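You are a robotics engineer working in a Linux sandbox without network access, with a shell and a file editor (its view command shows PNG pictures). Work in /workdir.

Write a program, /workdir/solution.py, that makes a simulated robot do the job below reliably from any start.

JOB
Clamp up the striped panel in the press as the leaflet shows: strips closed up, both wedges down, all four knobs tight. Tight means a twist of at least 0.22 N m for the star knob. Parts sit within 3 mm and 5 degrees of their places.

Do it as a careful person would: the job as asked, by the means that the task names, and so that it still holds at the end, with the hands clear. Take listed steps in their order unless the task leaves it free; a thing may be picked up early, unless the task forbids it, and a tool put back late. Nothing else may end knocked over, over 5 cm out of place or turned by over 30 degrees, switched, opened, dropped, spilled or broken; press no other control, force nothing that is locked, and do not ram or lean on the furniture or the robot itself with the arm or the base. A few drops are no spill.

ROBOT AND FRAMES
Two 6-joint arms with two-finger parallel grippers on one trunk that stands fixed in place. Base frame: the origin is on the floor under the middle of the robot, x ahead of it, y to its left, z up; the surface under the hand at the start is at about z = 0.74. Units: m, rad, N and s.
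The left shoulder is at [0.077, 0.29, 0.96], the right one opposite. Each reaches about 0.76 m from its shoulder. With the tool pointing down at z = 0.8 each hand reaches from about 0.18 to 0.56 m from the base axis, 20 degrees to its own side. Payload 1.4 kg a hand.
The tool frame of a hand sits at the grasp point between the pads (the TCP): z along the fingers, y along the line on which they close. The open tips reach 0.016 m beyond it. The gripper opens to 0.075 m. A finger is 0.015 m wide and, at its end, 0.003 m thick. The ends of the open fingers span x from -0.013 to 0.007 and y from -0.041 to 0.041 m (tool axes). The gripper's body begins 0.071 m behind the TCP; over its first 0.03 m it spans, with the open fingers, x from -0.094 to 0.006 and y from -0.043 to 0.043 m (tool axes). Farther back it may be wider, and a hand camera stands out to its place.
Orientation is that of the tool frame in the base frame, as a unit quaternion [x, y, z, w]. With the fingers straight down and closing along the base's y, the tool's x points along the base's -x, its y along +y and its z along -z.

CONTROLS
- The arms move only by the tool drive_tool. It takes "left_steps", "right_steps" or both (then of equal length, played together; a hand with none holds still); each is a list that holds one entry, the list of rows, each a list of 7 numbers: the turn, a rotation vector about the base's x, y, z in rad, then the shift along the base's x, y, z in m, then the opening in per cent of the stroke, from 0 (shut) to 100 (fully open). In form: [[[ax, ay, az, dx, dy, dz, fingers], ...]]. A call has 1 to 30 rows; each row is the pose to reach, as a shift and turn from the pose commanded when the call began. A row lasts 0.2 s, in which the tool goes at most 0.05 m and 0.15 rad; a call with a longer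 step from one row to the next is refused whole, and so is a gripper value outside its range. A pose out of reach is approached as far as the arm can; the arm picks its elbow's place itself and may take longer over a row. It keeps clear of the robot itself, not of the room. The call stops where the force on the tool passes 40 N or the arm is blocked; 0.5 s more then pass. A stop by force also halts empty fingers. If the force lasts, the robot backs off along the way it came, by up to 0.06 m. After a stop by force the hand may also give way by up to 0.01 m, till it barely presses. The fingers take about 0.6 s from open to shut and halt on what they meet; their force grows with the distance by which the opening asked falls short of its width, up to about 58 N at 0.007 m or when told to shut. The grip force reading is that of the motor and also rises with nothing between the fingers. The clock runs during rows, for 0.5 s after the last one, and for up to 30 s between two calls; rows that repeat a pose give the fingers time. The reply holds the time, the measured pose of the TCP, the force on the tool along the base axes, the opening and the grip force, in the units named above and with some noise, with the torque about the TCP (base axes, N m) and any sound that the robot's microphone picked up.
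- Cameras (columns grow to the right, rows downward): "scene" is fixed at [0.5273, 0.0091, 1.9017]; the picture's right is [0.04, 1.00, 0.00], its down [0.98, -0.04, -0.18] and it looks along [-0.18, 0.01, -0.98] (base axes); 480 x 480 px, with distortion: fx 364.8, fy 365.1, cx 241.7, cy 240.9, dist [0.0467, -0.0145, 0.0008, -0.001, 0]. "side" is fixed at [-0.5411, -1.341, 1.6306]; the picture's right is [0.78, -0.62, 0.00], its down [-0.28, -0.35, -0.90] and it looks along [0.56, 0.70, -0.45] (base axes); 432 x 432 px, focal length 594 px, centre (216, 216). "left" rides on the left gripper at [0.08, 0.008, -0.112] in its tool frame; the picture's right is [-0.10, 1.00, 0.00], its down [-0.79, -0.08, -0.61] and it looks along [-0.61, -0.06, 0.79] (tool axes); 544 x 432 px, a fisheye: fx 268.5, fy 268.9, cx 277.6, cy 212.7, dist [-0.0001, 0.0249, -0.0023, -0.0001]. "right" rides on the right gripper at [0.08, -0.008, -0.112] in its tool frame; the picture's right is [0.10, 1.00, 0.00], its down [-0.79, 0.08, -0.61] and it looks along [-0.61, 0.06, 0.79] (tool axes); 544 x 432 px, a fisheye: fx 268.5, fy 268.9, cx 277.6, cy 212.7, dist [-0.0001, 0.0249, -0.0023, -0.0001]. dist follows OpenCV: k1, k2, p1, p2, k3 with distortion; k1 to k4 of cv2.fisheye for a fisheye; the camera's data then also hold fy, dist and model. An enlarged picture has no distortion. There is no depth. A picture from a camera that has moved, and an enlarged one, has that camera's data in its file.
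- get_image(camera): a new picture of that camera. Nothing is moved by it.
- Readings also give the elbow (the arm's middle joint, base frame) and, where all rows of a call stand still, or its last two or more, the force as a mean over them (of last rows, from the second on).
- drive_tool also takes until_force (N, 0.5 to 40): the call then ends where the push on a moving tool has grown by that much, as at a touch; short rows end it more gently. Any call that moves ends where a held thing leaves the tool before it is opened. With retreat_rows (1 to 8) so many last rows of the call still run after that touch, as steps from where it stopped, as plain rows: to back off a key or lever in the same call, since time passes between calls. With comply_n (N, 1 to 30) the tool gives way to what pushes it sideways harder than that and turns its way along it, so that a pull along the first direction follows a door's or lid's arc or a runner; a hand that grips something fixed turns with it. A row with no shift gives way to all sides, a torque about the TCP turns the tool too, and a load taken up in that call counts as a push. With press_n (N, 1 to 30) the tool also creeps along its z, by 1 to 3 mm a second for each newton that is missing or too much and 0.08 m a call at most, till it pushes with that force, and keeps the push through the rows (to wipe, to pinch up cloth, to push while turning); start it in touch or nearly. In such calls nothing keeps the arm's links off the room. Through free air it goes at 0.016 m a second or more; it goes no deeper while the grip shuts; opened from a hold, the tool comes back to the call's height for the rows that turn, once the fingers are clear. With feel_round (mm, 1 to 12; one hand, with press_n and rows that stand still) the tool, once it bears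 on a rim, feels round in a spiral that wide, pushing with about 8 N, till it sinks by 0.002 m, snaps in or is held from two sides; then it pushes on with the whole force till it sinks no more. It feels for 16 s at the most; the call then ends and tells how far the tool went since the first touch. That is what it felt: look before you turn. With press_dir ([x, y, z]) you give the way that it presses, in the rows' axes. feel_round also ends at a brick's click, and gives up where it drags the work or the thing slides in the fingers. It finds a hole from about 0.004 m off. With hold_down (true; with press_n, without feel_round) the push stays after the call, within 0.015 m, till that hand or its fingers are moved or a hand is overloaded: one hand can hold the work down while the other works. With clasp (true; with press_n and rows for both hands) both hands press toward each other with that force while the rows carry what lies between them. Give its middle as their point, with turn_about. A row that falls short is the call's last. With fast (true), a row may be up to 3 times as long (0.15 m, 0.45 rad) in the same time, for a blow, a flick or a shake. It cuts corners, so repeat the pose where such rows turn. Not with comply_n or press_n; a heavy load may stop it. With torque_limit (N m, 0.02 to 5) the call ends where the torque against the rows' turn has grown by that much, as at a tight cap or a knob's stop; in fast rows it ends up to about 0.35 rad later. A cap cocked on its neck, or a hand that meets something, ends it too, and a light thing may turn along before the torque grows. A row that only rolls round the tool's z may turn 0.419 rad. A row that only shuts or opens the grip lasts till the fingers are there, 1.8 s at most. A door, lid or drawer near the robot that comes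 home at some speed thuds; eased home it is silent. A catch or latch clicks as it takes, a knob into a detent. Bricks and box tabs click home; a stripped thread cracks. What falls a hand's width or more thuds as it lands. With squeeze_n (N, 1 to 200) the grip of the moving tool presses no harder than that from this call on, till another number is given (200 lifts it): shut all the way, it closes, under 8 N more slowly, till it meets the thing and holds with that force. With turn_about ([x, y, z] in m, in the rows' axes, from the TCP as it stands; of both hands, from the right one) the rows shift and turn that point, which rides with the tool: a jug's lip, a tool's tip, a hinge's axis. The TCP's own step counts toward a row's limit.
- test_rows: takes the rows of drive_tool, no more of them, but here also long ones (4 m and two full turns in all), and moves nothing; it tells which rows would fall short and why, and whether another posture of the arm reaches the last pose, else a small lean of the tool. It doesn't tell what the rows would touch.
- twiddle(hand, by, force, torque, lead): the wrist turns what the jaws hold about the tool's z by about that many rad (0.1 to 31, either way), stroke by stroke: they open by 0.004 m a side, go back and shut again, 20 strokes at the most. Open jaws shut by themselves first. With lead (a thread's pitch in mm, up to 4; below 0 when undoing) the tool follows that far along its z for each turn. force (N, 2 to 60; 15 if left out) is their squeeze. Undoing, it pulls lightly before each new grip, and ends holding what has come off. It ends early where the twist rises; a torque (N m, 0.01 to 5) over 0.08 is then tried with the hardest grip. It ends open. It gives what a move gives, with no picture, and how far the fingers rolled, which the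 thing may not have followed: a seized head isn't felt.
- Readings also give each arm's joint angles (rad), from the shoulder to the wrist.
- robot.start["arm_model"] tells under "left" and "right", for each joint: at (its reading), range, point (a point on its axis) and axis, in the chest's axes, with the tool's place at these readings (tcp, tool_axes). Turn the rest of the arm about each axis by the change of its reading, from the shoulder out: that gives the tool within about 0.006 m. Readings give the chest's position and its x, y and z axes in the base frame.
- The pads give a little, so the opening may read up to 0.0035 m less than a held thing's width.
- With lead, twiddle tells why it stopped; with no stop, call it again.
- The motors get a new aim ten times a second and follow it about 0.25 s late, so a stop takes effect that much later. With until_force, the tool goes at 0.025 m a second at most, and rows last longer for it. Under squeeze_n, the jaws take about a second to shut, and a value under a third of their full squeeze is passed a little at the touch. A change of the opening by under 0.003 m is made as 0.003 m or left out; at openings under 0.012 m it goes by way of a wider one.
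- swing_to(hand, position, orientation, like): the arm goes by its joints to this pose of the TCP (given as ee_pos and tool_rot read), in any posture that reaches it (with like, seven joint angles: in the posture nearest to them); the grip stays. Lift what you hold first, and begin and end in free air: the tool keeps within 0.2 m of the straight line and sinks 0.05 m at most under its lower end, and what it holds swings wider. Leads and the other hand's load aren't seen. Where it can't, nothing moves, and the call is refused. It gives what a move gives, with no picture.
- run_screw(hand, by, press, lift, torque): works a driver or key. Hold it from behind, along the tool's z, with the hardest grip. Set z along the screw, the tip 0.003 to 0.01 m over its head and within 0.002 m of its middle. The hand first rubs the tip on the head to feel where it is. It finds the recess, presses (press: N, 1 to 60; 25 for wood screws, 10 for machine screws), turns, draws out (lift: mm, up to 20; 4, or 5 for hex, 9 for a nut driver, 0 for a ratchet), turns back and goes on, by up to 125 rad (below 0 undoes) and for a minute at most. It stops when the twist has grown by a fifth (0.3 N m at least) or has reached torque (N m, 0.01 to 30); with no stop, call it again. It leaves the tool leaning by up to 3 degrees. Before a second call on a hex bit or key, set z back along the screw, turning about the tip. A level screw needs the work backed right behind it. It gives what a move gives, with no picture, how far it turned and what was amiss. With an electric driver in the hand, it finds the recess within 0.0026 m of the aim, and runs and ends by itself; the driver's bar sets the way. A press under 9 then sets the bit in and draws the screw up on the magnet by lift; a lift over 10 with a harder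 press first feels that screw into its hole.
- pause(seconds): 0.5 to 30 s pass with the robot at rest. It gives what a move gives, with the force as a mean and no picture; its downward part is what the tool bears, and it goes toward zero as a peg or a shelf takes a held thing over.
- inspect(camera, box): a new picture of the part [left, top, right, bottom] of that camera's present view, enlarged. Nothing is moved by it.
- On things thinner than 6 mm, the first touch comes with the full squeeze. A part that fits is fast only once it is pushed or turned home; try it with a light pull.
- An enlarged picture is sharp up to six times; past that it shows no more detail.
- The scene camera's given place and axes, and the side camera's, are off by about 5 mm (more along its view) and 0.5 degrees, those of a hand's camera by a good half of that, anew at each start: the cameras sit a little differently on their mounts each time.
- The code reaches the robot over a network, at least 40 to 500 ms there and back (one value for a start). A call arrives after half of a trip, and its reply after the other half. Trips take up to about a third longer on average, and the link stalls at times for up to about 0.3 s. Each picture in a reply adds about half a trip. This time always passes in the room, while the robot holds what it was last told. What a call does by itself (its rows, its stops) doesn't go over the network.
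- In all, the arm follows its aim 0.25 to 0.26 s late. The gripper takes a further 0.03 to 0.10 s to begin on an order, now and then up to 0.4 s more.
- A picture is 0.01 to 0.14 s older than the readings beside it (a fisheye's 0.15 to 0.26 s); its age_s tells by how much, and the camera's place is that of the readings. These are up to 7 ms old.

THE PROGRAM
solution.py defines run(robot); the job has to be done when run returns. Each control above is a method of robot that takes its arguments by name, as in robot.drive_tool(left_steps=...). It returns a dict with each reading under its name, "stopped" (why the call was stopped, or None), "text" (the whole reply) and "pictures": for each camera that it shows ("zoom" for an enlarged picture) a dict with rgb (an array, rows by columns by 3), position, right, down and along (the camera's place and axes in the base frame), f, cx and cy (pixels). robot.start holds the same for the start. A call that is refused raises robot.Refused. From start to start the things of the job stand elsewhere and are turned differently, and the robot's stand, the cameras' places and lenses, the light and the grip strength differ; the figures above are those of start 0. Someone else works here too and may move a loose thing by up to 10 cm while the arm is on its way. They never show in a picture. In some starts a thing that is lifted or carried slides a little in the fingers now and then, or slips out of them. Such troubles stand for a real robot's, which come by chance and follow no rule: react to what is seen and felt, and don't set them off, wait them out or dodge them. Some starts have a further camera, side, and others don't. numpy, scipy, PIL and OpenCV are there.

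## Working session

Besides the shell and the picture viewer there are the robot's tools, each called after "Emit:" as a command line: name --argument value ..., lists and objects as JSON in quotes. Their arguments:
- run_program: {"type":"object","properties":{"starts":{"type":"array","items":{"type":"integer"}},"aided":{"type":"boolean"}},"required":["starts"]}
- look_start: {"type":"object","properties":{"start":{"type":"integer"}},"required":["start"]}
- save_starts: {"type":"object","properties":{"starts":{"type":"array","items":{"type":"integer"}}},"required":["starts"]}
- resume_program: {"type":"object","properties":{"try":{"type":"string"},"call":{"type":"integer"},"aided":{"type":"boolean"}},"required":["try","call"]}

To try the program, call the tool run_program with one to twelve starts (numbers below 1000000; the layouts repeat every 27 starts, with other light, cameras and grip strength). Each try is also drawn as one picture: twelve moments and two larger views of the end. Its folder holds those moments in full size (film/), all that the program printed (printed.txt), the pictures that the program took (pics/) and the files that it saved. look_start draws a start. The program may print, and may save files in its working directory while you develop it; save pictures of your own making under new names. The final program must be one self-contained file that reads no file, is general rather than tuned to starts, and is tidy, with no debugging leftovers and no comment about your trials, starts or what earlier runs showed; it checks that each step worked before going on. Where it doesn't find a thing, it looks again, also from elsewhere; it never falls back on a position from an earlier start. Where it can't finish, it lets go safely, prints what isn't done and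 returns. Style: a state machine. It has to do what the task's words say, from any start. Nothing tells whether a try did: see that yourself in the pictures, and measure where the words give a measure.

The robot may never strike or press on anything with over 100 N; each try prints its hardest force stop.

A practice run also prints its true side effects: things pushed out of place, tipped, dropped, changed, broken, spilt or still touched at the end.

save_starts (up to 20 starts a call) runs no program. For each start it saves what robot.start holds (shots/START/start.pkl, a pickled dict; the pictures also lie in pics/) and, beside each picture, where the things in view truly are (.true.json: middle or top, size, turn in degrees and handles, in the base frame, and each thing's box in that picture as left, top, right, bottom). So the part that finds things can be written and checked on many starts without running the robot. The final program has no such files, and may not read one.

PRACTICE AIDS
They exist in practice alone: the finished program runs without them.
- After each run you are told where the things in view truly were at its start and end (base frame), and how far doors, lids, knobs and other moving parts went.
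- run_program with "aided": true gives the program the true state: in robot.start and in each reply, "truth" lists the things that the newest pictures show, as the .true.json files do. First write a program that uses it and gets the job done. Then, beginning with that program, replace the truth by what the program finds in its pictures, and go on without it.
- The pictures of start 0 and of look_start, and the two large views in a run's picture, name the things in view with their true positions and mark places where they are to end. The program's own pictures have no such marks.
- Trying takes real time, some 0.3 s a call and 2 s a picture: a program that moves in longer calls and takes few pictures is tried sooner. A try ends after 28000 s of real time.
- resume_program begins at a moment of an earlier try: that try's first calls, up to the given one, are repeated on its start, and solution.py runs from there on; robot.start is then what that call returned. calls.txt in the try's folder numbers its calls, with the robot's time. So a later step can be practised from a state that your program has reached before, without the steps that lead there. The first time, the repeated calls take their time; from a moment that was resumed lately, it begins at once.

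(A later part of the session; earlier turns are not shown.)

```bash
cd /workdir; cat src/h_job.py
```

```text
# ---------------------------------------------------------------- the steps of the job

# From the fence toward the robot: each strip's kind, the width of its top and its turn (a wide ash has its groove at -y).
PANEL = [("wide ash", 0.036, -1), ("narrow walnut", 0.020, -1), ("narrow ash", 0.026, -1), ("wide walnut", 0.028, -1),
         ("narrow ash", 0.026, -1), ("narrow walnut", 0.020, -1), ("wide ash", 0.036, 1)]
STRIP_X = FENCE_X - np.cumsum([width for _, width, _ in PANEL]) + [width / 2 for _, width, _ in PANEL]
PANEL_END_X = FENCE_X - sum(width for _, width, _ in PANEL)
# How far short of its place each strip is left until the wedges go in, and by how much more it may be.
SHORT = [(0.008, 0.004)] * 4 + [(0.007, 0.002), (0.0045, 0.0012), (0.0028, 0.0005)]
WEDGE_X, WEDGE_DOWN, WEDGE_SLOPE, WEDGE_OPEN = -0.0986, 0.0243, 0.007 / 0.045, 0.044
BLOCK_X, BLOCK_TOP = -0.1085, 0.047
THREAD_START, LEAD = 0.0772, 0.00125 / (2 * np.pi)
KNOB_GRIP, KNOB_OPEN, TURN_STEP = np.array([0, 0, 0.0155]), 0.052, 0.125
FREE_RUN, TIGHT = 34.0, 0.37


class Press(Cell):
    """The things that can be done at the press, each checked through a hand's camera."""

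    def __init__(self, robot):
        super().__init__(robot)
        self.placed = []

    def spare(self, kind):
        """The parts of that kind that may be used next: one that was left lying in the press goes before all others."""
        things = [thing for thing in self.things if thing.kind == kind and thing not in self.placed]
        return [thing for thing in things if thing.off_bench] or things

    def in_press(self, kind):
        return [thing for thing in self.placed if thing.kind.endswith(kind)]

    def handiest(self):
        return sorted(self.hands, key=lambda hand: hand.parked)

    @staticmethod
    def sits(thing, goal, shift, turn):
        """Whether the thing's top lies that near to where it belongs, along and about the goal's axes."""
        top = Pose(thing.shape.high[2] * Z)
        off = top.twist_to(goal.inv @ thing.pose @ top)
        note("SITS", thing.kind, np.round(off * 1e3, 1).tolist())  #D
        return np.all(np.abs(off) <= np.r_[shift, turn])

    def accept(self, thing, goal, shift, turn):
        if not self.sits(thing, goal, shift, turn):
            raise Trouble(f"the {thing.kind} does not sit right")
        self.placed.append(thing)

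    def calibrate(self, hand):
        """Find the fingers in the camera's picture, then look at the press from three sides."""
        hand.find_fingers()
        for heading, lean, x, y in ((-0.5, 0.3, -0.03, 0.06), (0.3, 0.6, 0.0, 0.0), (-1.4, 0.45, -0.07, 0.05)):
            pose = pad_pose(self.press.pose((x, y * hand.side, 0.16)), heading * hand.side, lean)
            if hand.solve(pose) is not None:
                self.travel(hand, pose)
                self.look(hand)

    def misplaced(self):
        """Look over the finished work from both sides, and name the parts that are off their places."""
        press, off = self.press.pose, set()
        for hand in self.handiest():
            stands = (pad_pose(press((x, 0.07 * hand.side, 0.13)), -0.5 * hand.side, lean) for x in (-0.06, -0.09) for lean in (0.45, 0.3, 0.6))
            tool = next((tool for tool in stands if self.reaches(hand, tool)), None)
            if tool is None:
                continue
            self.travel(hand, tool)
            wedge = self.in_press("wedge")[hand.side > 0]
            with suppress(Trouble):
                self.sight_wedge(hand, wedge, 0.002)
            if not self.sits(wedge, self.wedge_place(hand.side), [0.003, 0.003, 0.004], [0.09] * 3):
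                off.add(wedge.kind)
            off |= {thing.kind for thing, item in self.look(hand)[1].items() if thing in self.placed and item.seen > 50 and item.agree < 0.3}
        return sorted(off)

    # ---- strips

    def lay_strip(self, k):
        """Lay the strip on the runners, short of its place: its near end goes in first, against the side rail."""
        kind, _, way = PANEL[k]
        x = min(STRIP_X[k] - (0.017 if k == len(PANEL) - 1 else 0.025), -0.04)
        hand, goal = self.fetch(self.spare(kind), self.press.pose @ Pose.flat(x, 0, RUNNER_TOP, way * np.pi / 2))
        strip = hand.held
        near = unit(((goal @ hand.grasp.inv).R[:, 0]) * [1, 1, 0])
        dipped = goal.nudged(np.r_[0.002 * Z, 0.07 * np.cross(Z, near)], goal.p + 0.068 * near)
        above = dipped.shifted(0.022 * Z - 0.004 * near)
        for push in (0.003, 0.005, 0.007):
            self.hover(hand, above)
            poses = [dipped.shifted(-0.004 * near), dipped.shifted(push * near), dipped.shifted(push * near), goal.shifted(push * near)]
            hand.move(*[pose @ hand.grasp.inv for pose in poses], step=0.004, learn=0)
            if (hand.tool @ hand.grasp).p[2] < goal.p[2] + 0.008:
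                break
            note("RELAY")  #D
            hand.move(above @ hand.grasp.inv, learn=0)
        else:
            raise Trouble("a strip does not go down between the rails")
        self.release(hand, 0.006)
        strip.pose = goal
        self.rise(hand, 0.04)
        self.measure(hand, strip, lying(0.002, 0.01))
        self.accept(strip, goal, [0.008, 0.01, 0.003], [0.12, 0.03, 0.08])

    def get_behind(self, k):
        """Bring both fingertips over the runners behind the strip; gives the hand, its pose there and with the strip home."""
        strip, press = self.placed[k], self.press.pose
        point = np.array([STRIP_X[k] - PANEL[k][1] / 2 - 0.012, 0, RUNNER_TOP + 0.0135])
        stands = ((hand, press @ pad_pose(point, 0, lean)) for lean in (0.35, 0.5, 0.62) for hand in self.handiest())
        hand, home = next(((hand, home) for hand, home in stands if self.reaches(hand, home.shifted(0.01 * X))), (None, None))
        if hand is None:
            raise Trouble("no hand reaches the fence")
        back = STRIP_X[k] - strip.shape.high[1] - press.inv(strip.pose(strip.shape.corners))[:, 0].min()
        start = home.shifted(-(max(back, 0) + 0.008) * press.R[:, 0])
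        hand.opening = 0.05
        self.travel(hand, start.shifted(0.03 * Z))
        return hand, start, home

    def strip_place(self, k, short=0.0):
        press = self.press.pose
        return press @ Pose.flat(STRIP_X[k] - short, 0, RUNNER_TOP, np.sign(wrap(self.placed[k].pose.yaw - press.yaw)) * np.pi / 2)

    def sight_strips(self, hand, k, short):
        """Measure the strip, which should lie about that far short of its place and have pushed on those ahead."""
        for j, strip in enumerate(self.placed[:k + 1]):
            strip.pose = self.strip_place(j, short if j == k else min(short, self.slack(j).mean()))
        self.measure(hand, strip, lying(0.003, 0.01))
        note("strip", k, "short", short * 1e3, "slack", self.slack(k) * 1e3, np.array([self.slack(j).mean() for j in range(k)]) * 1e3)  #D
        return self.slack(k)

    def close_strip(self, k):
        """Push the strip onto those ahead in short strokes; the panel's last way to the fence is left to the wedges."""
        hand, start, home = self.get_behind(k)
        self.measure(hand, self.placed[k], loose(0.0015, [0.02, 0.015, 0.01]))
        if not self.sits(self.placed[k], self.strip_place(k, self.slack(k).mean()), [0.004, 0.003, 0.0035], [0.15, 0.025, 0.08]):
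            return False
        hand.move(start)
        ahead, (short, leeway) = self.press.pose.R[:, 0], SHORT[k]
        aim, drag = home.shifted(-(short + 0.0035) * ahead), 0.4 * sum(strip.weight for strip in self.placed[:k])
        for _ in range(12):
            hand.move(aim, step=0.006, force=np.r_[drag * ahead, 0, 0, 0], learn=0)
            felt = max((home.p - hand.tool.p) @ ahead, 0)
            hand.move(aim.shifted(-0.012 * ahead), step=0.012, learn=0)
            right, left = self.sight_strips(hand, k, felt)
            if max(right, left) < short + leeway:
                break
            skew_by = np.clip((right - left) / (2 * SLOT_Y), -0.015, 0.015)
            aim = aim.nudged(0.8 * np.r_[max((right + left) / 2 - short, 0) * ahead, skew_by * Z], aim(PAD))
        self.rise(hand, 0.04)
        return self.sight_strips(hand, k, (right + left) / 2).max() < short + leeway + 0.001

    def slack(self, k):
        """How far the strip lies short of its place, at the right and at the left wedge."""
        ends = self.press.pose.inv(self.placed[k].pose(np.outer([-1, 1], SLOT_Y * X)))
        return STRIP_X[k] - ends[np.argsort(ends[:, 1]), 0]

    # ---- wedges

    def wedge_place(self, side, above=0.0):
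        """A wedge's pose against its block, that far above its place."""
        return self.press.pose @ Pose((WEDGE_X - WEDGE_SLOPE * above, side * SLOT_Y, WEDGE_DOWN + above))

    def wedge_height(self, wedge):
        return wedge.pose(wedge.shape.high * Z)[2] - wedge.shape.high[2] - BENCH - WEDGE_DOWN

    def sight_wedge(self, hand, wedge, doubt):
        """Measure how far the wedge stands above its place."""
        spread = loose([0.0002, 0.001, doubt], [0.015, 0.003, 0.004])
        spread[:3, 2] -= WEDGE_SLOPE * doubt * self.press.pose.R[:, 0]
        self.measure(hand, wedge, spread, hand.box_round(wedge.middle, 180))
        return self.wedge_height(wedge)

    def set_wedge(self, side):
        """Hang the wedge's thin end into the middle of its slot and let it slide down."""
        hand, _ = self.fetch(self.spare("wedge"), self.wedge_place(side, 0.016))
        wedge = hand.held
        slack = np.clip(self.slack(len(PANEL) - 1)[int(side > 0)], 0, 0.004)
        entry = self.press.pose @ Pose(((BLOCK_X + PANEL_END_X - slack) / 2 - 0.0035, side * SLOT_Y, PANEL_TOP + 0.004))
        self.hover(hand, entry.shifted(0.012 * Z), CLOSE)
        drift = np.zeros(3)
        for attempt in range(10):
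            aim = entry.shifted(-drift)
            if attempt:
                hand.move(aim.shifted(0.012 * Z) @ hand.grasp.inv, step=0.006, learn=0)
            hand.move(aim @ hand.grasp.inv, step=0.004, learn=0)
            self.look(hand, zoom=CLOSE)
            miss = ((hand.tool @ hand.grasp).p - entry.p) * [1, 1, 0]
            drift += 0.6 * miss
            note("  wedge miss", miss * 1e3, (hand.tool @ hand.grasp).twist_to(entry)[2:] * 1e3)  #D
            if np.abs(miss).max() < 0.0008 + 0.0002 * attempt:
                hand.move(aim.shifted(-0.014 * Z) @ hand.grasp.inv, step=0.004, learn=0)
                self.look(hand, zoom=CLOSE)
                note("  wedge in", self.press.pose.inv((hand.tool @ hand.grasp).p) * 1e3)  #D
                if (hand.tool @ hand.grasp).p[2] < BENCH + BLOCK_TOP - 0.003:
                    break
        else:
            raise Trouble("a wedge does not enter its slot")
        self.release(hand, 0.008)
        wedge.pose, wedge.settled = self.wedge_place(side, 0.006), True
        for attempt in range(4):
            self.rise(hand, 0.025)
            place = self.wedge_place(side, self.sight_wedge(hand, wedge, 0.004))
            if self.sits(wedge, place, [0.003, 0.0015, 0.003], [0.055, 0.1, 0.06]) or attempt == 3:
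                break
            hand = self.straighten(wedge, place)
            wedge.pose = place
        self.accept(wedge, place, [0.003, 0.003, 0.003], [0.08, 0.1, 0.08])

    def straighten(self, wedge, place):
        """Shut the fingers on a loose wedge's flanks, which brings it into line with them, and let go; gives the hand."""
        stands = ((hand, place @ pad_pose(0.042 * Z, 0, lean)) for hand in self.handiest() for lean in LEANS[:6])
        hand, tool = next(((hand, tool) for hand, tool in stands
                           if self.reaches(hand, tool) and self.clearance(tool, WEDGE_OPEN, ignore=[wedge]) > 0.001), (None, None))
        if hand is None:
            raise Trouble("no hand can straighten a wedge")
        hand.opening = WEDGE_OPEN
        self.travel(hand, tool.shifted(0.022 * Z))
        self.look(hand)
        hand.move(tool.shifted(0.008 * Z))
        hand.arrive(tool, tool.shifted(0.008 * Z))
        hand.set_opening(0)
        hand.set_opening(WEDGE_OPEN)
        return hand

    def tap_wedge(self, wedge, height):
        """Tap the wedge down with the fingertips, a little deeper each time, until it stands no higher than that."""
        top = wedge.pose((0.001, 0, 0.045))
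        poses = [Pose(top, tool_axes(heading, lean)) @ Pose((0, 0, -0.0155)) for lean in (0.45, 0.3, 0.15, 0) for heading in (0, -0.4, 0.4)]
        hand, tool = next(((hand, tool) for tool in poses for hand in self.handiest()
                           if self.reaches(hand, tool) and hand.can_push(tool, np.r_[-15 * Z, 0, 0, 0])), (None, None))
        if hand is None:
            raise Trouble("no hand can tap a wedge")
        hand.opening = 0.016
        self.travel(hand, tool.shifted(0.016 * Z))
        first = now = self.sight_wedge(hand, wedge, 0.003)
        depth = -0.001
        while now > height:
            if depth > first - now + 0.04:
                raise Trouble("a wedge does not go down")
            hand.move(tool.shifted(-depth * Z), tool.shifted(-depth * Z), tool.shifted((0.016 + now - first) * Z), step=0.008, learn=0)
            before, now = now, self.sight_wedge(hand, wedge, 0.0015)
            note("  tap", depth * 1e3, "->", now * 1e3, self.press.pose.inv(wedge.pose.p)[:2] * 1e3)  #D
            depth += np.clip(0.3 * now, 0.0007, 0.002) * (1 if before - now < 0.002 else 0.5)
        self.rise(hand, 0.02)

    def settle_panel(self):
        """With the wedges down, the strips lie at their places for good."""
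        for k, strip in enumerate(self.placed[:len(PANEL)]):
            strip.pose, strip.settled = self.strip_place(k, 0.0007), True

    # ---- bars and knobs

    def slip_over_studs(self, hand, on_top, holes):
        """Lower the held thing's holes over the studs; if it stays on top, lift it and try a little to one side."""
        def sunk():
            return (on_top(holes) - (hand.tool @ hand.grasp)(holes))[:, 2].min()

        self.hover(hand, on_top.shifted(0.012 * Z), CLOSE)
        drift = np.zeros(3)
        for attempt in range(16):
            wanted = on_top.shifted(min(attempt // 2, 5) * 0.0002 * RANDOM.normal(size=3) * [1, 1, 0])
            aim = wanted.shifted(-drift)
            hand.move(*[aim.shifted(h * Z) @ hand.grasp.inv for h in (0.004, -0.009)], step=0.003, learn=0)
            drift += 0.35 * ((hand.tool @ hand.grasp).p - wanted.p) * [1, 1, 0]
            note("  sunk", sunk() * 1e3, hand.force)  #D
            if sunk() > 0.0035:
                self.look(hand, zoom=CLOSE)
                note("  seen", sunk() * 1e3)  #D
                if sunk() > 0.004:
                    return
            hand.move(aim.shifted(0.012 * Z) @ hand.grasp.inv, step=0.004, learn=0)
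            self.look(hand, zoom=CLOSE)
        raise Trouble(f"the {hand.held.kind} does not go over the stud")

    def set_bar(self, side):
        hand, goal = self.fetch(self.spare("bar"), self.press.pose @ Pose.flat(0, side * STUD_Y, PANEL_TOP))
        bar = hand.held
        self.slip_over_studs(hand, goal.shifted((STUD_TOP - PANEL_TOP) * Z), np.outer([-1, 1], STUD_X * X))
        hand.move(goal.shifted(0.003 * Z) @ hand.grasp.inv, step=0.004, learn=0)
        self.release(hand, 0.008)
        bar.pose = goal
        self.rise(hand, 0.04)
        self.measure(hand, bar, loose([0.001, 0.001, 0.003], [0.02, 0.02, 0.005]))
        self.accept(bar, goal, [0.004, 0.003, 0.005], [0.1, 0.04, 0.03])
        bar.pose, bar.settled = goal, True

    def start_knob(self, stud):
        hand, goal = self.fetch(self.spare("knob"), self.press.pose @ Pose(stud + THREAD_START * Z))
        knob = hand.held
        self.slip_over_studs(hand, goal.shifted((STUD_TOP - THREAD_START) * Z), np.zeros((1, 3)))
        hand.follow([hand.q], learn=0)
        self.release(hand, 0.012)
        knob.pose = Pose.flat(*goal.p, knob.pose.yaw)
        self.rise(hand, 0.03)
        self.measure(hand, knob, loose([0.0007, 0.0007, 0.002], [0.02, 0.02, 0.3]), CLOSE)
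        self.accept(knob, Pose.flat(*goal.p, knob.pose.yaw), [0.003, 0.003, 0.0035], [0.12, 0.12, 1])
        knob.pose, knob.stud, knob.settled = Pose.flat(*goal.p, knob.pose.yaw), goal.p, True

    def widest_stroke(self, knob):
        """The hand, its lean and its longest clockwise run of headings round the knob."""
        point = np.r_[knob.stud[:2], BENCH + BAR_TOP] + KNOB_GRIP

        def elbow(hand, tool):
            """The elbow's bend at that pose, or 0 where the hand does not fit."""
            q = hand.solve(tool, 0.03)
            fits = (q is not None and hand.solve(tool.shifted(0.02 * Z), 0.02) is not None and hand.trunk_gap(q) > 0.008
                    and self.clearance(tool, KNOB_OPEN, ignore=[knob], beyond=0.006) > 0.004)
            return q[2] if fits else 0

        options = []
        for hand in self.hands:
            headings = bearing(hand.side, point) + np.arange(15, -16, -1) * TURN_STEP
            for lean in LEANS:
                bends = np.array([elbow(hand, pad_pose(point, heading, lean)) for heading in headings])
                for least, worth in ((0.75, 1), (0.6, 0.65), (0.45, 0.3)):
                    ends = np.flatnonzero(np.diff(np.r_[0, bends > least, 0])).reshape(-1, 2)
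                    worth *= (1 - 0.4 * abs(lean)) * (1 - 0.1 * hand.parked)
                    options += [((b - a - 1) * worth, hand, lean, headings[a:b]) for a, b in ends if b - a > 2]
        if not options:
            raise Trouble("no hand can turn a knob")
        note("STROKES", [(round(o[0], 1), o[1].name, o[2], len(o[3])) for o in sorted(options, key=lambda o: -o[0])[:2]])  #D
        return max(options, key=lambda option: option[0])[1:]

    def sight_knob(self, hand, knob, tool):
        """Look at the knob from over the tool's pose; gives how much higher it stands than its turns have brought it."""
        counted = knob.pose = Pose.flat(*knob.stud[:2], max(knob.stud[2] - knob.turned * LEAD, BENCH + BAR_TOP), knob.pose.yaw)
        for height in (0.02, 0.035):
            self.travel(hand, self.raised(hand, tool, height) or tool.shifted(0.02 * Z))
            if self.look(hand, {knob: np.diag([0, 0, 0.0015, 0, 0, 0.3])[:, [2, 5]]}, CLOSE)[1][knob].found:
                break
        behind = knob.pose.p[2] - counted.p[2]
        note("knob turned", knob.turned, "seen higher by", behind * 1e3, height)  #D
        knob.pose = Pose.flat(*counted.p, knob.pose.yaw)
        return behind

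    def twist_knob(self, hand, knob, tools):
        """Turn the gripped knob through the tool's poses and give the twist, in N m, that is felt at the end."""
        path, before = [hand.solve(tool, -0.04) for tool in tools], hand.tool
        try:
            hand.follow(path + path[-1:] * 3, force=np.r_[-2 * Z, 0, 0, 0], ramp=min(len(path), 2), learn=0)
        finally:
            turned = -np.unwrap([0] + [before.twist_to(tool)[5] for tool in tools[:-1] + [hand.tool]])[-1]
            knob.turned, knob.pose = knob.turned + turned, knob.pose.nudged(np.r_[0, 0, 0, 0, 0, -turned])
            knob.pose.p[2] = max(knob.stud[2] - knob.turned * LEAD, BENCH + BAR_TOP)
        return (hand.moment + np.cross(hand.tool.p - knob.pose.p, hand.force))[2]

    def screw(self, knob, until=np.inf):
        """Turn the knob in strokes until it has made that many rad or is tight; small steps near its seat."""
        hand, lean, headings = self.widest_stroke(knob)

        def tools(headings):
            return [pad_pose(knob.pose(KNOB_GRIP), heading, lean) for heading in headings]

        def swing(first, last):
            run = headings[min(first, last):max(first, last) + 1][::1 if last > first else -1]
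            path = [hand.solve(tool, -0.04) for tool in tools(run)]
            hand.follow(path + path[-1:] * 3, learn=0)

        at, tight, hand.opening = len(headings) // 2, 0, KNOB_OPEN
        middle, = tools([headings[at]])
        self.sight_knob(hand, knob, middle)
        hand.move(middle.shifted(0.008 * Z), step=0.005)
        hand.arrive(middle, middle.shifted(0.008 * Z))
        while knob.turned < min(until, 2 * FREE_RUN) and tight < 2:
            swing(at, 0)
            hand.set_opening(0)
            if abs(hand.width - KNOB_WIDTH + 0.0015) > 0.005:
                raise Trouble("the fingers missed a knob")
            at = 0
            while at + 1 < len(headings) and knob.turned < until and tight < 2:
                free = (FREE_RUN - knob.turned) / TURN_STEP if knob.twist < 0.15 else 0
                steps = int(max(free + 1, 3 if knob.twist < 0.15 else 2 if knob.twist < TIGHT else 1))
                felt = self.twist_knob(hand, knob, tools(headings[at + 1:at + 1 + steps]))
                if free > 0:
                    knob.drag.append(felt)
                at, knob.twist = min(at + steps, len(headings) - 1), felt - np.clip(np.median(knob.drag), 0, 0.15)
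                tight = tight + 1 + (knob.twist >= 1.5 * TIGHT) if knob.twist >= TIGHT else 0
                note("  twist", round(knob.turned, 2), round(felt, 2), round(knob.twist, 2), hand.force)  #D
            hand.set_opening(KNOB_OPEN)
        swing(at, len(headings) // 2)
        behind = self.sight_knob(hand, knob, tools([headings[len(headings) // 2]])[0])
        if behind > 0.003:
            knob.turned = max(knob.turned - behind / LEAD, 0)
            raise Trouble("a knob does not come down")
        return tight >= 2
```

```bash
cd /workdir; cat src/e_survey.py
```

```text
# ---------------------------------------------------------------- surveying the bench

WEIGHT = {"wide ash": 1.0, "narrow ash": 0.65, "wide walnut": 0.8, "narrow walnut": 0.6, "bar": 1.0, "wedge": 0.2, "knob": 0.2}
COUNT = {"wide ash": 2, "narrow ash": 2, "wide walnut": 1, "narrow walnut": 2, "bar": 2, "wedge": 2, "knob": 4}
CELL = 0.002
# Each wood against the mat, in logarithms: its brightness, its red over green and its green over blue.
WOODS = {"ash": (0.84, 0.22, 0.06), "walnut": (0.03, 0.40, 0.04), "bar": (0.53, 0.36, 0.25)}


# The tilts toward +x, each after a spin, at which a small part comes to rest when it topples.
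TOPPLED = {"wedge": [(np.pi / 2, 0), (1.416, np.pi), (np.pi / 2, np.pi / 2), (np.pi / 2, -np.pi / 2), (np.pi, 0)],
           "knob": [(np.pi / 4, np.pi / 6), (np.pi / 2, np.pi / 6), (np.pi, np.pi / 6)]}


def grounded(shape, R):
    """The pose with that turn in which the shape lies on z = 0, centred over the origin."""
    return Pose(-(R @ shape.middle) * [1, 1, 0] - (shape.skin @ R[2]).min() * Z, R)


def rests(kind):
    """The ways in which a part can lie: as it should, and then toppled or, if it is long, on its edge."""
    turns = [rot(tilt * Y) @ rot(spin * Z) for tilt, spin in TOPPLED[kind]] if kind in TOPPLED else [rot(np.pi / 2 * X)]
    return [Pose()] + [grounded(SHAPES[kind], R) for R in turns]


RESTS = {kind: rests(kind) for kind in WEIGHT}


def all_round(place, rests, turns=8):
    """Poses on the level place for each of the rests, turned every way."""
    return [Pose.flat(*place, 2 * np.pi * k / turns) @ rest for rest in rests for k in range(turns)]


class Thing:
    def __init__(self, kind, pose, shape=None):
        self.kind, self.pose, self.shape, self.weight = kind, pose, shape or SHAPES[kind], WEIGHT.get(kind, 0)
        self.sighted = self.examined = self.groove_known = self.settled = False
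        self.misses, self.stud, self.turned, self.twist, self.drag = 0, None, 0.0, 0.0, []

    @property
    def doubt(self):
        """How far off its pose may be; less once a hand's camera has sighted it."""
        return lying(0.001, 0.0003 / self.shape.radius + 0.003) * (1 if self.sighted else 2.5) if self.weight else FIXED

    @property
    def middle(self):
        return self.pose(self.shape.middle)

    @property
    def rest(self):
        """How the thing lies: its pose in a level frame under it."""
        return min(RESTS[self.kind], key=lambda rest: (self.pose @ rest.inv).tilt)

    @property
    def toppled(self):
        return self.rest.tilt > 0

    @property
    def place(self):
        return (self.pose @ self.rest.inv).p

    @property
    def off_bench(self):
        return self.place[2] > BENCH + 0.006

    def holds(self, points):
        return np.any([depth_in(self.pose.inv(points), solid) > 0 for solid in self.shape.solids], 0)

    def gap(self, shape, pose, beyond):
        """How near another shape at that pose comes to this thing."""
        return gap_between(self.shape, shape, self.pose.inv @ pose, beyond)


def grid(reach_x, reach_y, step):
    return np.array([[x, y, 0] for x in np.arange(-reach_x, reach_x, step) for y in np.arange(-reach_y, reach_y, step)])


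def sweep(view, camera, shape, poses, shifts):
    """The one of the poses, with the one of the shifts, at which the shape's edges best meet those in the picture."""
    best = (-1, None)
    for pose in poses:
        eye = pose.inv(camera.p)
        P, T = shape.edges(eye)
        keep = np.flatnonzero(~shape.hides(P, eye))
        keep = keep[::len(keep) // 150 + 1]
        C = camera.inv(pose(P[keep]))
        tangent = np.einsum("nij,nj->ni", view.gradient(C), T[keep] @ pose.R.T @ camera.R)
        facing = np.round(np.arctan2(tangent[:, 0], -tangent[:, 1]) * 8 / np.pi).astype(int) % 8
        uv = np.round(view.pixels(C + (shifts @ camera.R)[:, None])).astype(int).clip(0, view.size - 1)
        score = np.exp(-view.edge_maps[facing, uv[..., 1], uv[..., 0]] ** 2 / 3).mean(1)
        best = max(best, (score.max(), pose.shifted(shifts[score.argmax()])), key=lambda e: e[0])
    return best[1]


def prism(outline, height):
    """An upright solid on the bench over the outline."""
    foot = outline * [1, 1, 0] + BENCH * Z
    return Shape(curves=[line_samples(a + height * Z, b + height * Z, 0.01) for a, b in zip(foot, np.roll(foot, 1, 0))],
                 solids=[np.r_[foot, foot + height * Z]])


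def blur(image, sigma):
    return cv2.GaussianBlur(np.float32(image), (0, 0), sigma)


class Plan:
    """The scene camera's pictures, redrawn from straight above at one height and sorted by colour against the mat."""

    def __init__(self, views, camera, corner, height):
        self.camera, self.corner, self.level = camera, corner, BENCH + height
        rows, columns = np.mgrid[:750, :1220]
        C = camera.inv(self.place(rows / 2 - 0.25, columns / 2 - 0.25))
        image = np.zeros(C.shape, np.float32)
        for view in views:
            uv, shown = np.float32(view.pixels(C)), view.shows(C, 1)
            image[shown] = cv2.remap(view.rgb, uv[..., 0], uv[..., 1], cv2.INTER_LINEAR)[shown]
        self.fine = np.log(image[..., :2].mean(-1) + 20)
        image = np.log(cv2.resize(image, None, fx=0.5, fy=0.5, interpolation=cv2.INTER_AREA) + 6)
        red = image[..., 0] - image[..., 1]
        mat = np.abs(red - np.percentile(red, 25)) < 0.12
        for _ in range(2):
            usual = blur(image * mat[..., None], 20) / (blur(mat, 20)[..., None] + 1e-9)
            self.colour = np.where(blur(mat, 20)[..., None] > 1e-4, image - usual, 1)
            red = self.colour[..., 0] - self.colour[..., 1]
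            mat &= (np.abs(red) < 0.1) & (np.abs(self.colour[..., 1]) < 0.35)
        bright = self.colour[..., 1]
        foreign = np.maximum(np.clip((red - 0.09) / 0.12, 0, 1), np.clip((bright - 0.35) / 0.15, 0, 1))
        traits = np.stack([bright, red, self.colour[..., 1] - self.colour[..., 2]], -1)
        likeness = np.array([1 / (1 + (((traits - wood) / [0.15, 0.1, 0.06]) ** 2).sum(-1)) ** 3 for wood in WOODS.values()])
        self.tones = dict(zip(WOODS, foreign * likeness / likeness.sum(0)), any=foreign)
        self.tones["wedge"] = foreign - self.tones["walnut"]
        self.tones["knob"] = np.maximum(foreign, np.clip(-bright / 0.3, 0, 1))
        _, labels, stats, _ = cv2.connectedComponentsWithStats(cv2.erode(np.uint8(mat), np.ones((3, 3))))
        large = np.flatnonzero(stats[1:, cv2.CC_STAT_AREA] > 3000) + 1
        outline = cv2.boxPoints(cv2.minAreaRect(np.argwhere(np.isin(labels, large))[:, ::-1].astype(np.int32)))
        self.outline = self.place(*outline.T[::-1])
        self.mat = cv2.fillConvexPoly(np.zeros(mat.shape, np.uint8), np.int32(np.round(outline)), 1) > 0
        self.known = np.zeros(mat.shape, bool)

    def place(self, row, column):
        return np.stack(np.broadcast_arrays(self.corner[0] + row * CELL, self.corner[1] + column * CELL, self.level), -1)

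    def shadow(self, shape, pose, grow=0):
        """The cells that a shape covers, as the camera sees it."""
        mask = np.zeros(self.mat.shape, np.uint8)
        for piece in shape.pieces:
            ray = pose(piece) - self.camera.p
            cells = ((self.camera.p + ray * (self.level - self.camera.p[2]) / ray[:, 2:])[:, :2] - self.corner) / CELL
            cv2.fillConvexPoly(mask, cv2.convexHull(np.int32(np.round(cells[:, ::-1] * 16))), 1, shift=4)
        return cv2.dilate(mask, cv2.getStructuringElement(cv2.MORPH_ELLIPSE, (2 * grow + 1,) * 2)) > 0

    def contrast(self, tone):
        """Positive on that tone, negative off it, and zero off the mat or under what is already known."""
        area = 0.4 * self.mat + 0.6 * cv2.dilate(np.uint8(self.mat), np.ones((19, 19)))
        return np.float32((2 * self.tones[tone] - 1) * area * ~self.known)

    def fills(self, thing):
        """How well the thing's shadow stands out from the mat, with bare mat all round."""
        inner, outer = (self.shadow(thing.shape, thing.pose, grow) for grow in (0, 3))
        own, foreign = self.contrast(thing.kind.split()[-1]), self.contrast("any")
        filled, around = np.maximum(own, foreign)[inner], (foreign if thing.kind == "wedge" else np.minimum(own, foreign))[outer & ~inner]
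        return (filled.sum() / (len(filled) + 1) - around.sum() / (len(around) + 1)) / 2

    def rods(self, tone, length):
        """Poses at which a rod of that length and tone seems to lie."""
        contrast, n = self.contrast(tone), int(length / CELL) - 2 | 1
        best, yaws = np.full(contrast.shape, -1, np.float32), np.zeros(contrast.shape)
        for yaw in np.arange(0, 180, 2):
            turn = cv2.getRotationMatrix2D((305, 187), -float(yaw), 1) + [[0, 0, 55], [0, 0, 173]]
            turned = cv2.warpAffine(contrast, turn, (720, 720))
            body, ends = cv2.blur(turned, (11, n)), cv2.blur(turned, (9, 5))
            sides = cv2.blur(turned, (3, n))
            score = (body - 0.15 * (np.roll(ends, n // 2 + 8, 0) + np.roll(ends, -n // 2 - 7, 0))
                     - 0.1 * (np.roll(sides, 13, 1) + np.roll(sides, -13, 1)))
            score = cv2.warpAffine(cv2.blur(score, (5, 5)), turn, contrast.shape[::-1], flags=cv2.WARP_INVERSE_MAP | cv2.INTER_LINEAR)
            yaws[score > best] = np.radians(yaw)
            best = np.maximum(best, score)
        return [Pose.flat(*self.place(*at)[:2], BENCH, yaws[at]) for at in self.peaks(best, 0.4, 10)]

    def lumps(self, tone, radius):
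        """Places at which a round lump of that size and tone seems to lie."""
        r = np.hypot(*np.mgrid[-20:21, -20:21]) * CELL
        inside, around = r < radius, (r > radius + 0.011) & (r < radius + 0.02)
        score = cv2.filter2D(self.contrast(tone), -1, inside / inside.sum() - 0.7 * around / around.sum())
        return [np.r_[self.place(*at)[:2], BENCH] for at in self.peaks(score, 0.6, 5)]

    def rings(self):
        """Places of a bright ring with a dark eye, as on a knob."""
        r = np.hypot(*np.mgrid[-13:14, -13:14])
        eye, bright, dark = (cv2.filter2D(self.fine, -1, zone / zone.sum()) for zone in (r < 3.3, (r > 4.4) & (r < 6), (r > 8) & (r < 13)))
        score = np.minimum(bright - eye, bright - dark) * np.kron(self.contrast("any") != 0, np.ones((2, 2)))
        places = [self.place(row / 2 - 0.25, column / 2 - 0.25) for row, column in self.peaks(score, 0.2, 8)]
        return [Pose.flat(*(place + 0.0035 * (self.camera.p - place))[:2], BENCH) for place in places]

    def strangers(self):
        """The outlines of whatever lies on the mat and is not yet known."""
        free = cv2.erode(np.uint8(self.mat & ~self.known), np.ones((7, 7)), borderValue=1)
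        blobs = cv2.morphologyEx(np.uint8(self.tones["any"] > 0.5) * free, cv2.MORPH_OPEN, np.ones((5, 5)))
        return [self.place(*cv2.convexHull(contour)[:, 0].T[::-1])
                for contour in cv2.findContours(blobs, cv2.RETR_EXTERNAL, cv2.CHAIN_APPROX_SIMPLE)[0] if cv2.contourArea(contour) > 40]

    @staticmethod
    def peaks(score, least, most):
        cells = np.argwhere((score > least) & (score >= cv2.dilate(score, np.ones((11, 11)))))
        return sorted(map(tuple, cells), key=lambda at: -score[at])[:most]


class Survey:
    """Finds the things on the bench with the scene camera."""

    def __init__(self, robot):
        self.robot, self.camera, self.views, self.mat, self.doubted = robot, None, [], None, []

    def photograph(self, press=None):
        """Take the whole picture and enlargements of the bench round the press, which is found first if need be."""
        whole = View(self.robot.get_image(camera="scene")["pictures"]["scene"])
        self.views, camera = [whole], self.camera or whole.given
        guesses = [Pose.flat(0.5, 0, BENCH, yaw) for yaw in np.radians(np.arange(-15, 16, 3))]
        pose = press.pose if press else sweep(whole, camera, SHAPES["press"], guesses, grid(0.2, 0.25, 0.005))
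        for x in (-0.26, 0.05):
            for y in (-0.64, -0.345, -0.05, 0.245):
                uv = whole.pixels(camera.inv(box(x, x + 0.31, y, y + 0.295, 0, 0.02) + pose.p))
                low, high = np.clip(uv.min(0) - 2, 0, whole.size), np.clip(uv.max(0) + 2, 0, whole.size)
                if (high - low).min() > 20:
                    self.views.append(View(self.robot.inspect(camera="scene", box=[int(a) for a in (*low, *high)])["pictures"]["zoom"]))
        return pose

    def find_press(self):
        press = Item(SHAPES["press"], self.photograph(), lying(0.004, 0.02))
        match = Match(self.views, self.views[0].given, 0.012 * np.eye(6)[:, 2:3], [press]).search()
        if press.agree < 0.6:
            raise Trouble("the press is not in view")
        self.camera = match.camera
        return Thing("press", press.pose)

    def fit(self, kind, pose, spread, others):
        """The thing of that kind that fits best near the pose, and the share of its edges that is seen there."""
        item = Item(SHAPES[kind], pose, spread)
        near = [Item(other.shape, other.pose, measured=False) for other in others if other.gap(item.shape, pose, 0.1) < 0.1]
        Match(self.views, self.camera, FIXED, [item] + near).search(2, 240)
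        return Thing(kind, item.pose), item.quality * min(item.seen / 30, 1)

    def find_leaflet(self, press):
        guesses = [Pose.flat(*press.pose((0.24, 0, 0)), yaw) for yaw in np.radians(np.arange(-30, 31, 2))]
        pose = sweep(self.views[0], self.camera, SHAPES["leaflet"], guesses, grid(0.12, 0.28, 0.005))
        item = Item(SHAPES["leaflet"], pose, lying(0.004, 0.02))
        Match(self.views[:1], self.camera, FIXED, [item]).search()
        return [Thing("leaflet", item.pose)] if item.agree > 0.5 else []

    def find_loose(self, press, placed):
        """The leaflet, the parts not yet in the press, and whatever else is on the mat; places that gave trouble count for less."""
        found = self.find_leaflet(press)
        plan = Plan(self.views, self.camera, press.pose.p[:2] - [0.27, 0.66], 0.018)
        for thing in [press] + placed + found:
            plan.known |= plan.shadow(thing.shape, thing.pose, 2)
        taken = np.zeros(plan.known.shape, bool)

        def wanted(kind):
            return sum(other.kind == kind for other in found + placed) < COUNT[kind]

        def long(shifts, turns):
            woods = {kind.split()[-1] for kind in COUNT if kind not in TOPPLED and wanted(kind)}
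            rods = [(wood, pose) for wood in sorted(woods) for pose in plan.rods(wood, 0.272 if wood == "bar" else 0.24)]
            return [(kind, pose @ Pose.flat(shift, 0, 0, turn) @ rest, lying(0.004, 0.015)) for wood, pose in rods
                    for kind in COUNT if kind.endswith(wood) and wanted(kind) for shift, turn, rest in product(shifts, turns, RESTS[kind])]

        def standing(kind):
            if kind == "knob":
                return [(kind, pose, lying(0.0015, 0.3)) for pose in plan.rings()]
            return [(kind, pose, lying(0.003, 0.2)) for place in plan.lumps(kind, 0.014)
                    for pose in all_round(place + 0.015 * (self.camera.p - place) * [1, 1, 0], [Pose()])]

        def toppled(kind):
            places = plan.lumps(kind, 0.014) + [pose.p for pose in plan.rings() if kind == "knob"]
            return [(kind, pose, lying(0.004, 0.2)) for place in places for pose in all_round(place, RESTS[kind][1:])]

        def choose(guesses, least):
            rated = []
            for kind, pose, spread in guesses:
                thing, agree = self.fit(kind, pose, spread, [press] + found)
                doubts = sum(np.linalg.norm(place - thing.place) < 0.05 for place in self.doubted)
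                rated.append((agree + plan.fills(thing) - 0.1 * thing.toppled - 0.15 * doubts, thing))
                note("  guess", kind, thing.pose.p[:2] * 1e3, round(np.degrees(thing.pose.yaw)), round(agree, 2), round(plan.fills(thing), 2))  #D
            for quality, thing in sorted(rated, key=lambda e: -e[0]):
                if quality > least and wanted(thing.kind) and taken[plan.shadow(thing.shape, thing.pose)].mean() < 0.4:
                    found.append(thing)
                    thing.quality = quality  #D
                    taken[plan.shadow(thing.shape, thing.pose)] = True
                    plan.known |= plan.shadow(thing.shape, thing.pose, 1)

        choose(long([0], [0]), 1.5)
        choose(long([-0.012, 0, 0.012], [-0.07, -0.035, 0, 0.035, 0.07]), 1.0)
        for kind in ("knob", "wedge"):
            choose(standing(kind), 1.5)
        choose([guess for kind in TOPPLED if wanted(kind) for guess in standing(kind) + toppled(kind)], 1.0)
        self.plan = plan  #D
        self.mat = faces(np.r_[plan.outline - Z, plan.outline + Z])
        return found + [Thing("stranger", Pose(), prism(outline, 0.12)) for outline in plan.strangers()]
```

```bash
cd /workdir; grep -h "FETCH wedge.*direct" runs/06[13]_start*/notes.txt runs/059_start*/notes.txt | awk '{print $5}' | sort -n | uniq -c; for f in runs/06[13]_start*/notes.txt runs/059_start*/notes.txt; do if grep -q "FETCH wedge.*lean \(0.9\|1\.\).*direct" $f; then echo == $f; grep -A14 "FETCH wedge.*lean \(0.9\|1\.\).*direct" <(grep -v "guess\|^move\|still\|^CALL\|^look" $f) | cut -c1-150 | head -24; fi; done | head -120
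```

```text
      1 0.0
     39 0.15
     13 0.3
     18 0.45
      3 0.6
      7 0.72
      5 0.84
      1 1.11
== runs/063_start427/notes.txt
FETCH wedge right lean 1.11  cost 2.616 0 [ 0.65 -0.1   0.74] 0.0 direct
  pic 74
pick wedge seen off [ -0.38  -2.33   0.     0.     0.   -13.08] 0.62
gripped wedge 0.0293 0.03 off [1.61 0.39 1.1 ]
  pic 75
  grasp change [ -0.18  -0.75  -0.49   6.59  -3.71 -10.49]
  pic 76
  grasp change [ 0.1  -0.05 -0.05  0.93 -1.   -1.04]
  pic 77
  grasp change [-0.02 -0.06  0.01  1.11 -1.07 -0.94]
  wedge miss [-0.06 -1.47  0.  ] [-1.05  6.47  0.14 -0.1 ]
  pic 78
  grasp change [ 0.01 -0.   -0.02  0.61 -0.51 -0.21]
  wedge miss [ 1.21  1.32 -0.  ] [ 0.22 -3.13  2.09  4.36]
  pic 79
```

```bash
cd /workdir; grep -v "guess\|^move\|still\|^CALL\|^look" runs/063_start424/notes.txt | cut -c1-170 | grep -n "RELAY" | head -3; grep -v "guess\|^move\|still\|^CALL" runs/063_start424/notes.txt | cut -c1-200 | awk '/RELAY/{c++} {a[NR]=$0} /RELAY/&&c==1{s=NR} END{for(i=s-14;i<s+60;i++)print a[i]}'
```

```text
61:RELAY
64:RELAY
67:RELAY
strip 0 short 11.8297 slack [11.44 11.88] []
STATE LAY_STRIP 97 167.6
FETCH narrow walnut left lean 0.93  cost 0 0 [0.53 0.11 0.74] 0.0 direct
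look left agree 0.7994 cam [ 0.58  0.69 -0.32 -1.12  0.31  1.09] [('press', 458, 0.67, 0.0), ('wide ash', 52, 0.98, 0.99), ('narrow ash', 137, 0.96, 0.91), ('narrow walnut', 172, 0.88, 0.73), ('narrow
  pic 17
pick narrow walnut seen off [ 0.11  0.38  0.    0.    0.   -0.25] 0.8
gripped narrow walnut 0.0271 0.028 off [1.11 0.08 0.78]
look left agree 0.7928 cam [0.06 0.4  0.14 1.   0.53 0.13] [('press', 305, 0.67, 0.0), ('wide ash', 51, 0.94, 0.99), ('narrow ash', 136, 0.98, 0.92), ('narrow walnut', 211, 0.71, 0.57), ('wide ash', 7
  pic 18
  grasp change [-0.1  -0.18  0.5  -0.14  2.47 -1.59]
  retry narrow walnut 0.5317 0.2774
look left agree 0.8235 cam [-0.16  0.16 -0.73  0.11  0.54  0.03] [('press', 553, 0.81, 0.0), ('wide ash', 145, 0.95, 0.86), ('narrow walnut', 38, 0.57, 0.43)]
  pic 19
  grasp change [ -3.67  -0.1   -3.2    5.59 -14.09  -5.15]
RELAY
look left agree 0.7635 cam [ 0.59  0.33  0.81 -1.43 -1.41  1.19] [('press', 554, 0.72, 0.0), ('wide ash', 146, 0.96, 0.92), ('narrow walnut', 40, 0.59, 0.44)]
  pic 20
  grasp change [-0.14 -0.03 -0.02  1.09 -2.07  0.57]
RELAY
look left agree 0.838 cam [ 0.17  0.19  0.1  -0.78 -1.27  0.01] [('press', 559, 0.82, 0.0), ('wide ash', 145, 0.96, 0.86), ('narrow walnut', 47, 0.67, 0.41)]
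  pic 21
  grasp change [-0.24 -0.   -0.05  0.14 -3.54  0.05]
RELAY
TROUBLE a strip does not go down between the rails
STATE RECOVER 126 223.2
STATE SURVEY 132 229.5
SURVEY [('press', 0), ('leaflet', 0), ('bar', 2.0), ('wide ash', 2.0), ('narrow ash', 1.9), ('wide walnut', 1.9), ('bar', 1.8), ('narrow ash', 1.8), ('narrow walnut', 1.7), ('knob', 1.7), ('knob', 1.6
MISSING [] 
STATE LAY_STRIP 144 240.1
FETCH narrow walnut right lean 0.15  cost 0 0 [ 0.48 -0.08  0.79] 0.0 direct
  retry narrow walnut 0.3469 0.1609
look right agree 0.8863 cam [ 0.43  2.05  0.15 -0.11 -0.39  4.4 ] [('press', 701, 0.96, 0.0), ('wide ash', 207, 0.98, 0.96), ('narrow walnut', 256, 0.61, 0.54)]
  pic 22
pick narrow walnut seen off [ 2.59 -2.09  0.   -0.   -0.   83.5 ] 0.57
gripped narrow walnut 0.0 0.028 off [-0.11  0.44 -0.34]
TROUBLE the fingers missed the narrow walnut
STATE RECOVER 151 270.5
STATE SURVEY 153 270.5
SURVEY [('press', 0), ('leaflet', 0), ('bar', 2.0), ('wide ash', 2.0), ('narrow ash', 2.0), ('wide walnut', 1.9), ('bar', 1.8), ('narrow ash', 1.8), ('narrow walnut', 1.7), ('knob', 1.7), ('knob', 1.6
MISSING [] 
STATE LAY_STRIP 165 281.0
FETCH narrow walnut right lean 0.15  cost 0.0114 0 [ 0.48 -0.08  0.79] 0.0 direct
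look right agree 0.9002 cam [ 0.39 -0.34  0.25 -0.1  -0.37  0.04] [('press', 692, 0.98, 0.0), ('wide ash', 205, 0.99, 0.97), ('narrow walnut', 256, 0.62, 0.57)]
  pic 23
pick narrow walnut seen off [ 1.43 -0.22  0.   -0.   -0.    2.25] 0.6
gripped narrow walnut 0.0 0.028 off [-0.52  0.07  1.82]
TROUBLE the fingers missed the narrow walnut
STATE RECOVER 172 305.2
STATE SURVEY 174 305.2
SURVEY [('press', 0), ('leaflet', 0), ('bar', 2.0), ('wide ash', 2.0), ('narrow ash', 1.9), ('wide walnut', 1.9), ('bar', 1.8), ('narrow ash', 1.8), ('narrow walnut', 1.7), ('knob', 1.6), ('knob', 1.6
MISSING [] 
STATE LAY_STRIP 186 315.5
FETCH narrow walnut right lean 0.15  cost 0.029 0 [ 0.49 -0.08  0.79] 0.0 direct
look right agree 0.9042 cam [ 0.07 -0.55 -0.03 -0.33  0.5  -1.29] [('press', 719, 0.97, 0.0), ('wide ash', 213, 0.99, 0.93), ('narrow walnut', 255, 0.67, 0.62), ('narrow ash', 13, 0.85, 0.78)]
  pic 24
pick narrow walnut seen off [ 0.16 -0.28  0.   -0.    0.    0.42] 0.64
gripped narrow walnut 0.0 0.028 off [-0.59 -3.48  1.88]
TROUBLE the fingers missed the narrow walnut
STATE RECOVER 193 338.6
STATE SURVEY 195 338.6
SURVEY [('press', 0), ('leaflet', 0), ('bar', 2.0), ('wide ash', 2.0), ('narrow ash', 2.0), ('wide walnut', 1.9), ('bar', 1.8), ('narrow ash', 1.8), ('narrow walnut', 1.7), ('knob', 1.7), ('knob', 1.6
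MISSING [] 
STATE LAY_STRIP 207 348.9
FETCH narrow walnut right lean 0.15  cost 0.0297 0 [ 0.49 -0.08  0.79] 0.0 direct
look right agree 0.8887 cam [ 0.01 -0.28  0.08 -0.02  0.17 -0.76] [('press', 704, 0.96, 0.0), ('wide ash', 217, 0.96, 0.92), ('narrow walnut', 255, 0.64, 0.58)]
  pic 25
pick narrow walnut seen off [-0.72  0.2   0.    0.    0.   -2.3 ] 0.61
gripped narrow walnut 0.0 0.028 off [0.09 0.79 1.93]
TROUBLE the fingers missed the narrow walnut
STATE RECOVER 215 374.6
STATE SURVEY 217 374.6
SURVEY [('press', 0), ('leaflet', 0), ('bar', 2.0), ('wide ash', 2.0), ('narrow ash', 1.9), ('wide walnut', 1.9), ('bar', 1.8), ('narrow ash', 1.8), ('narrow walnut', 1.7), ('knob', 1.7), ('knob', 1.6
MISSING [] 
STATE LAY_STRIP 229 384.9
```

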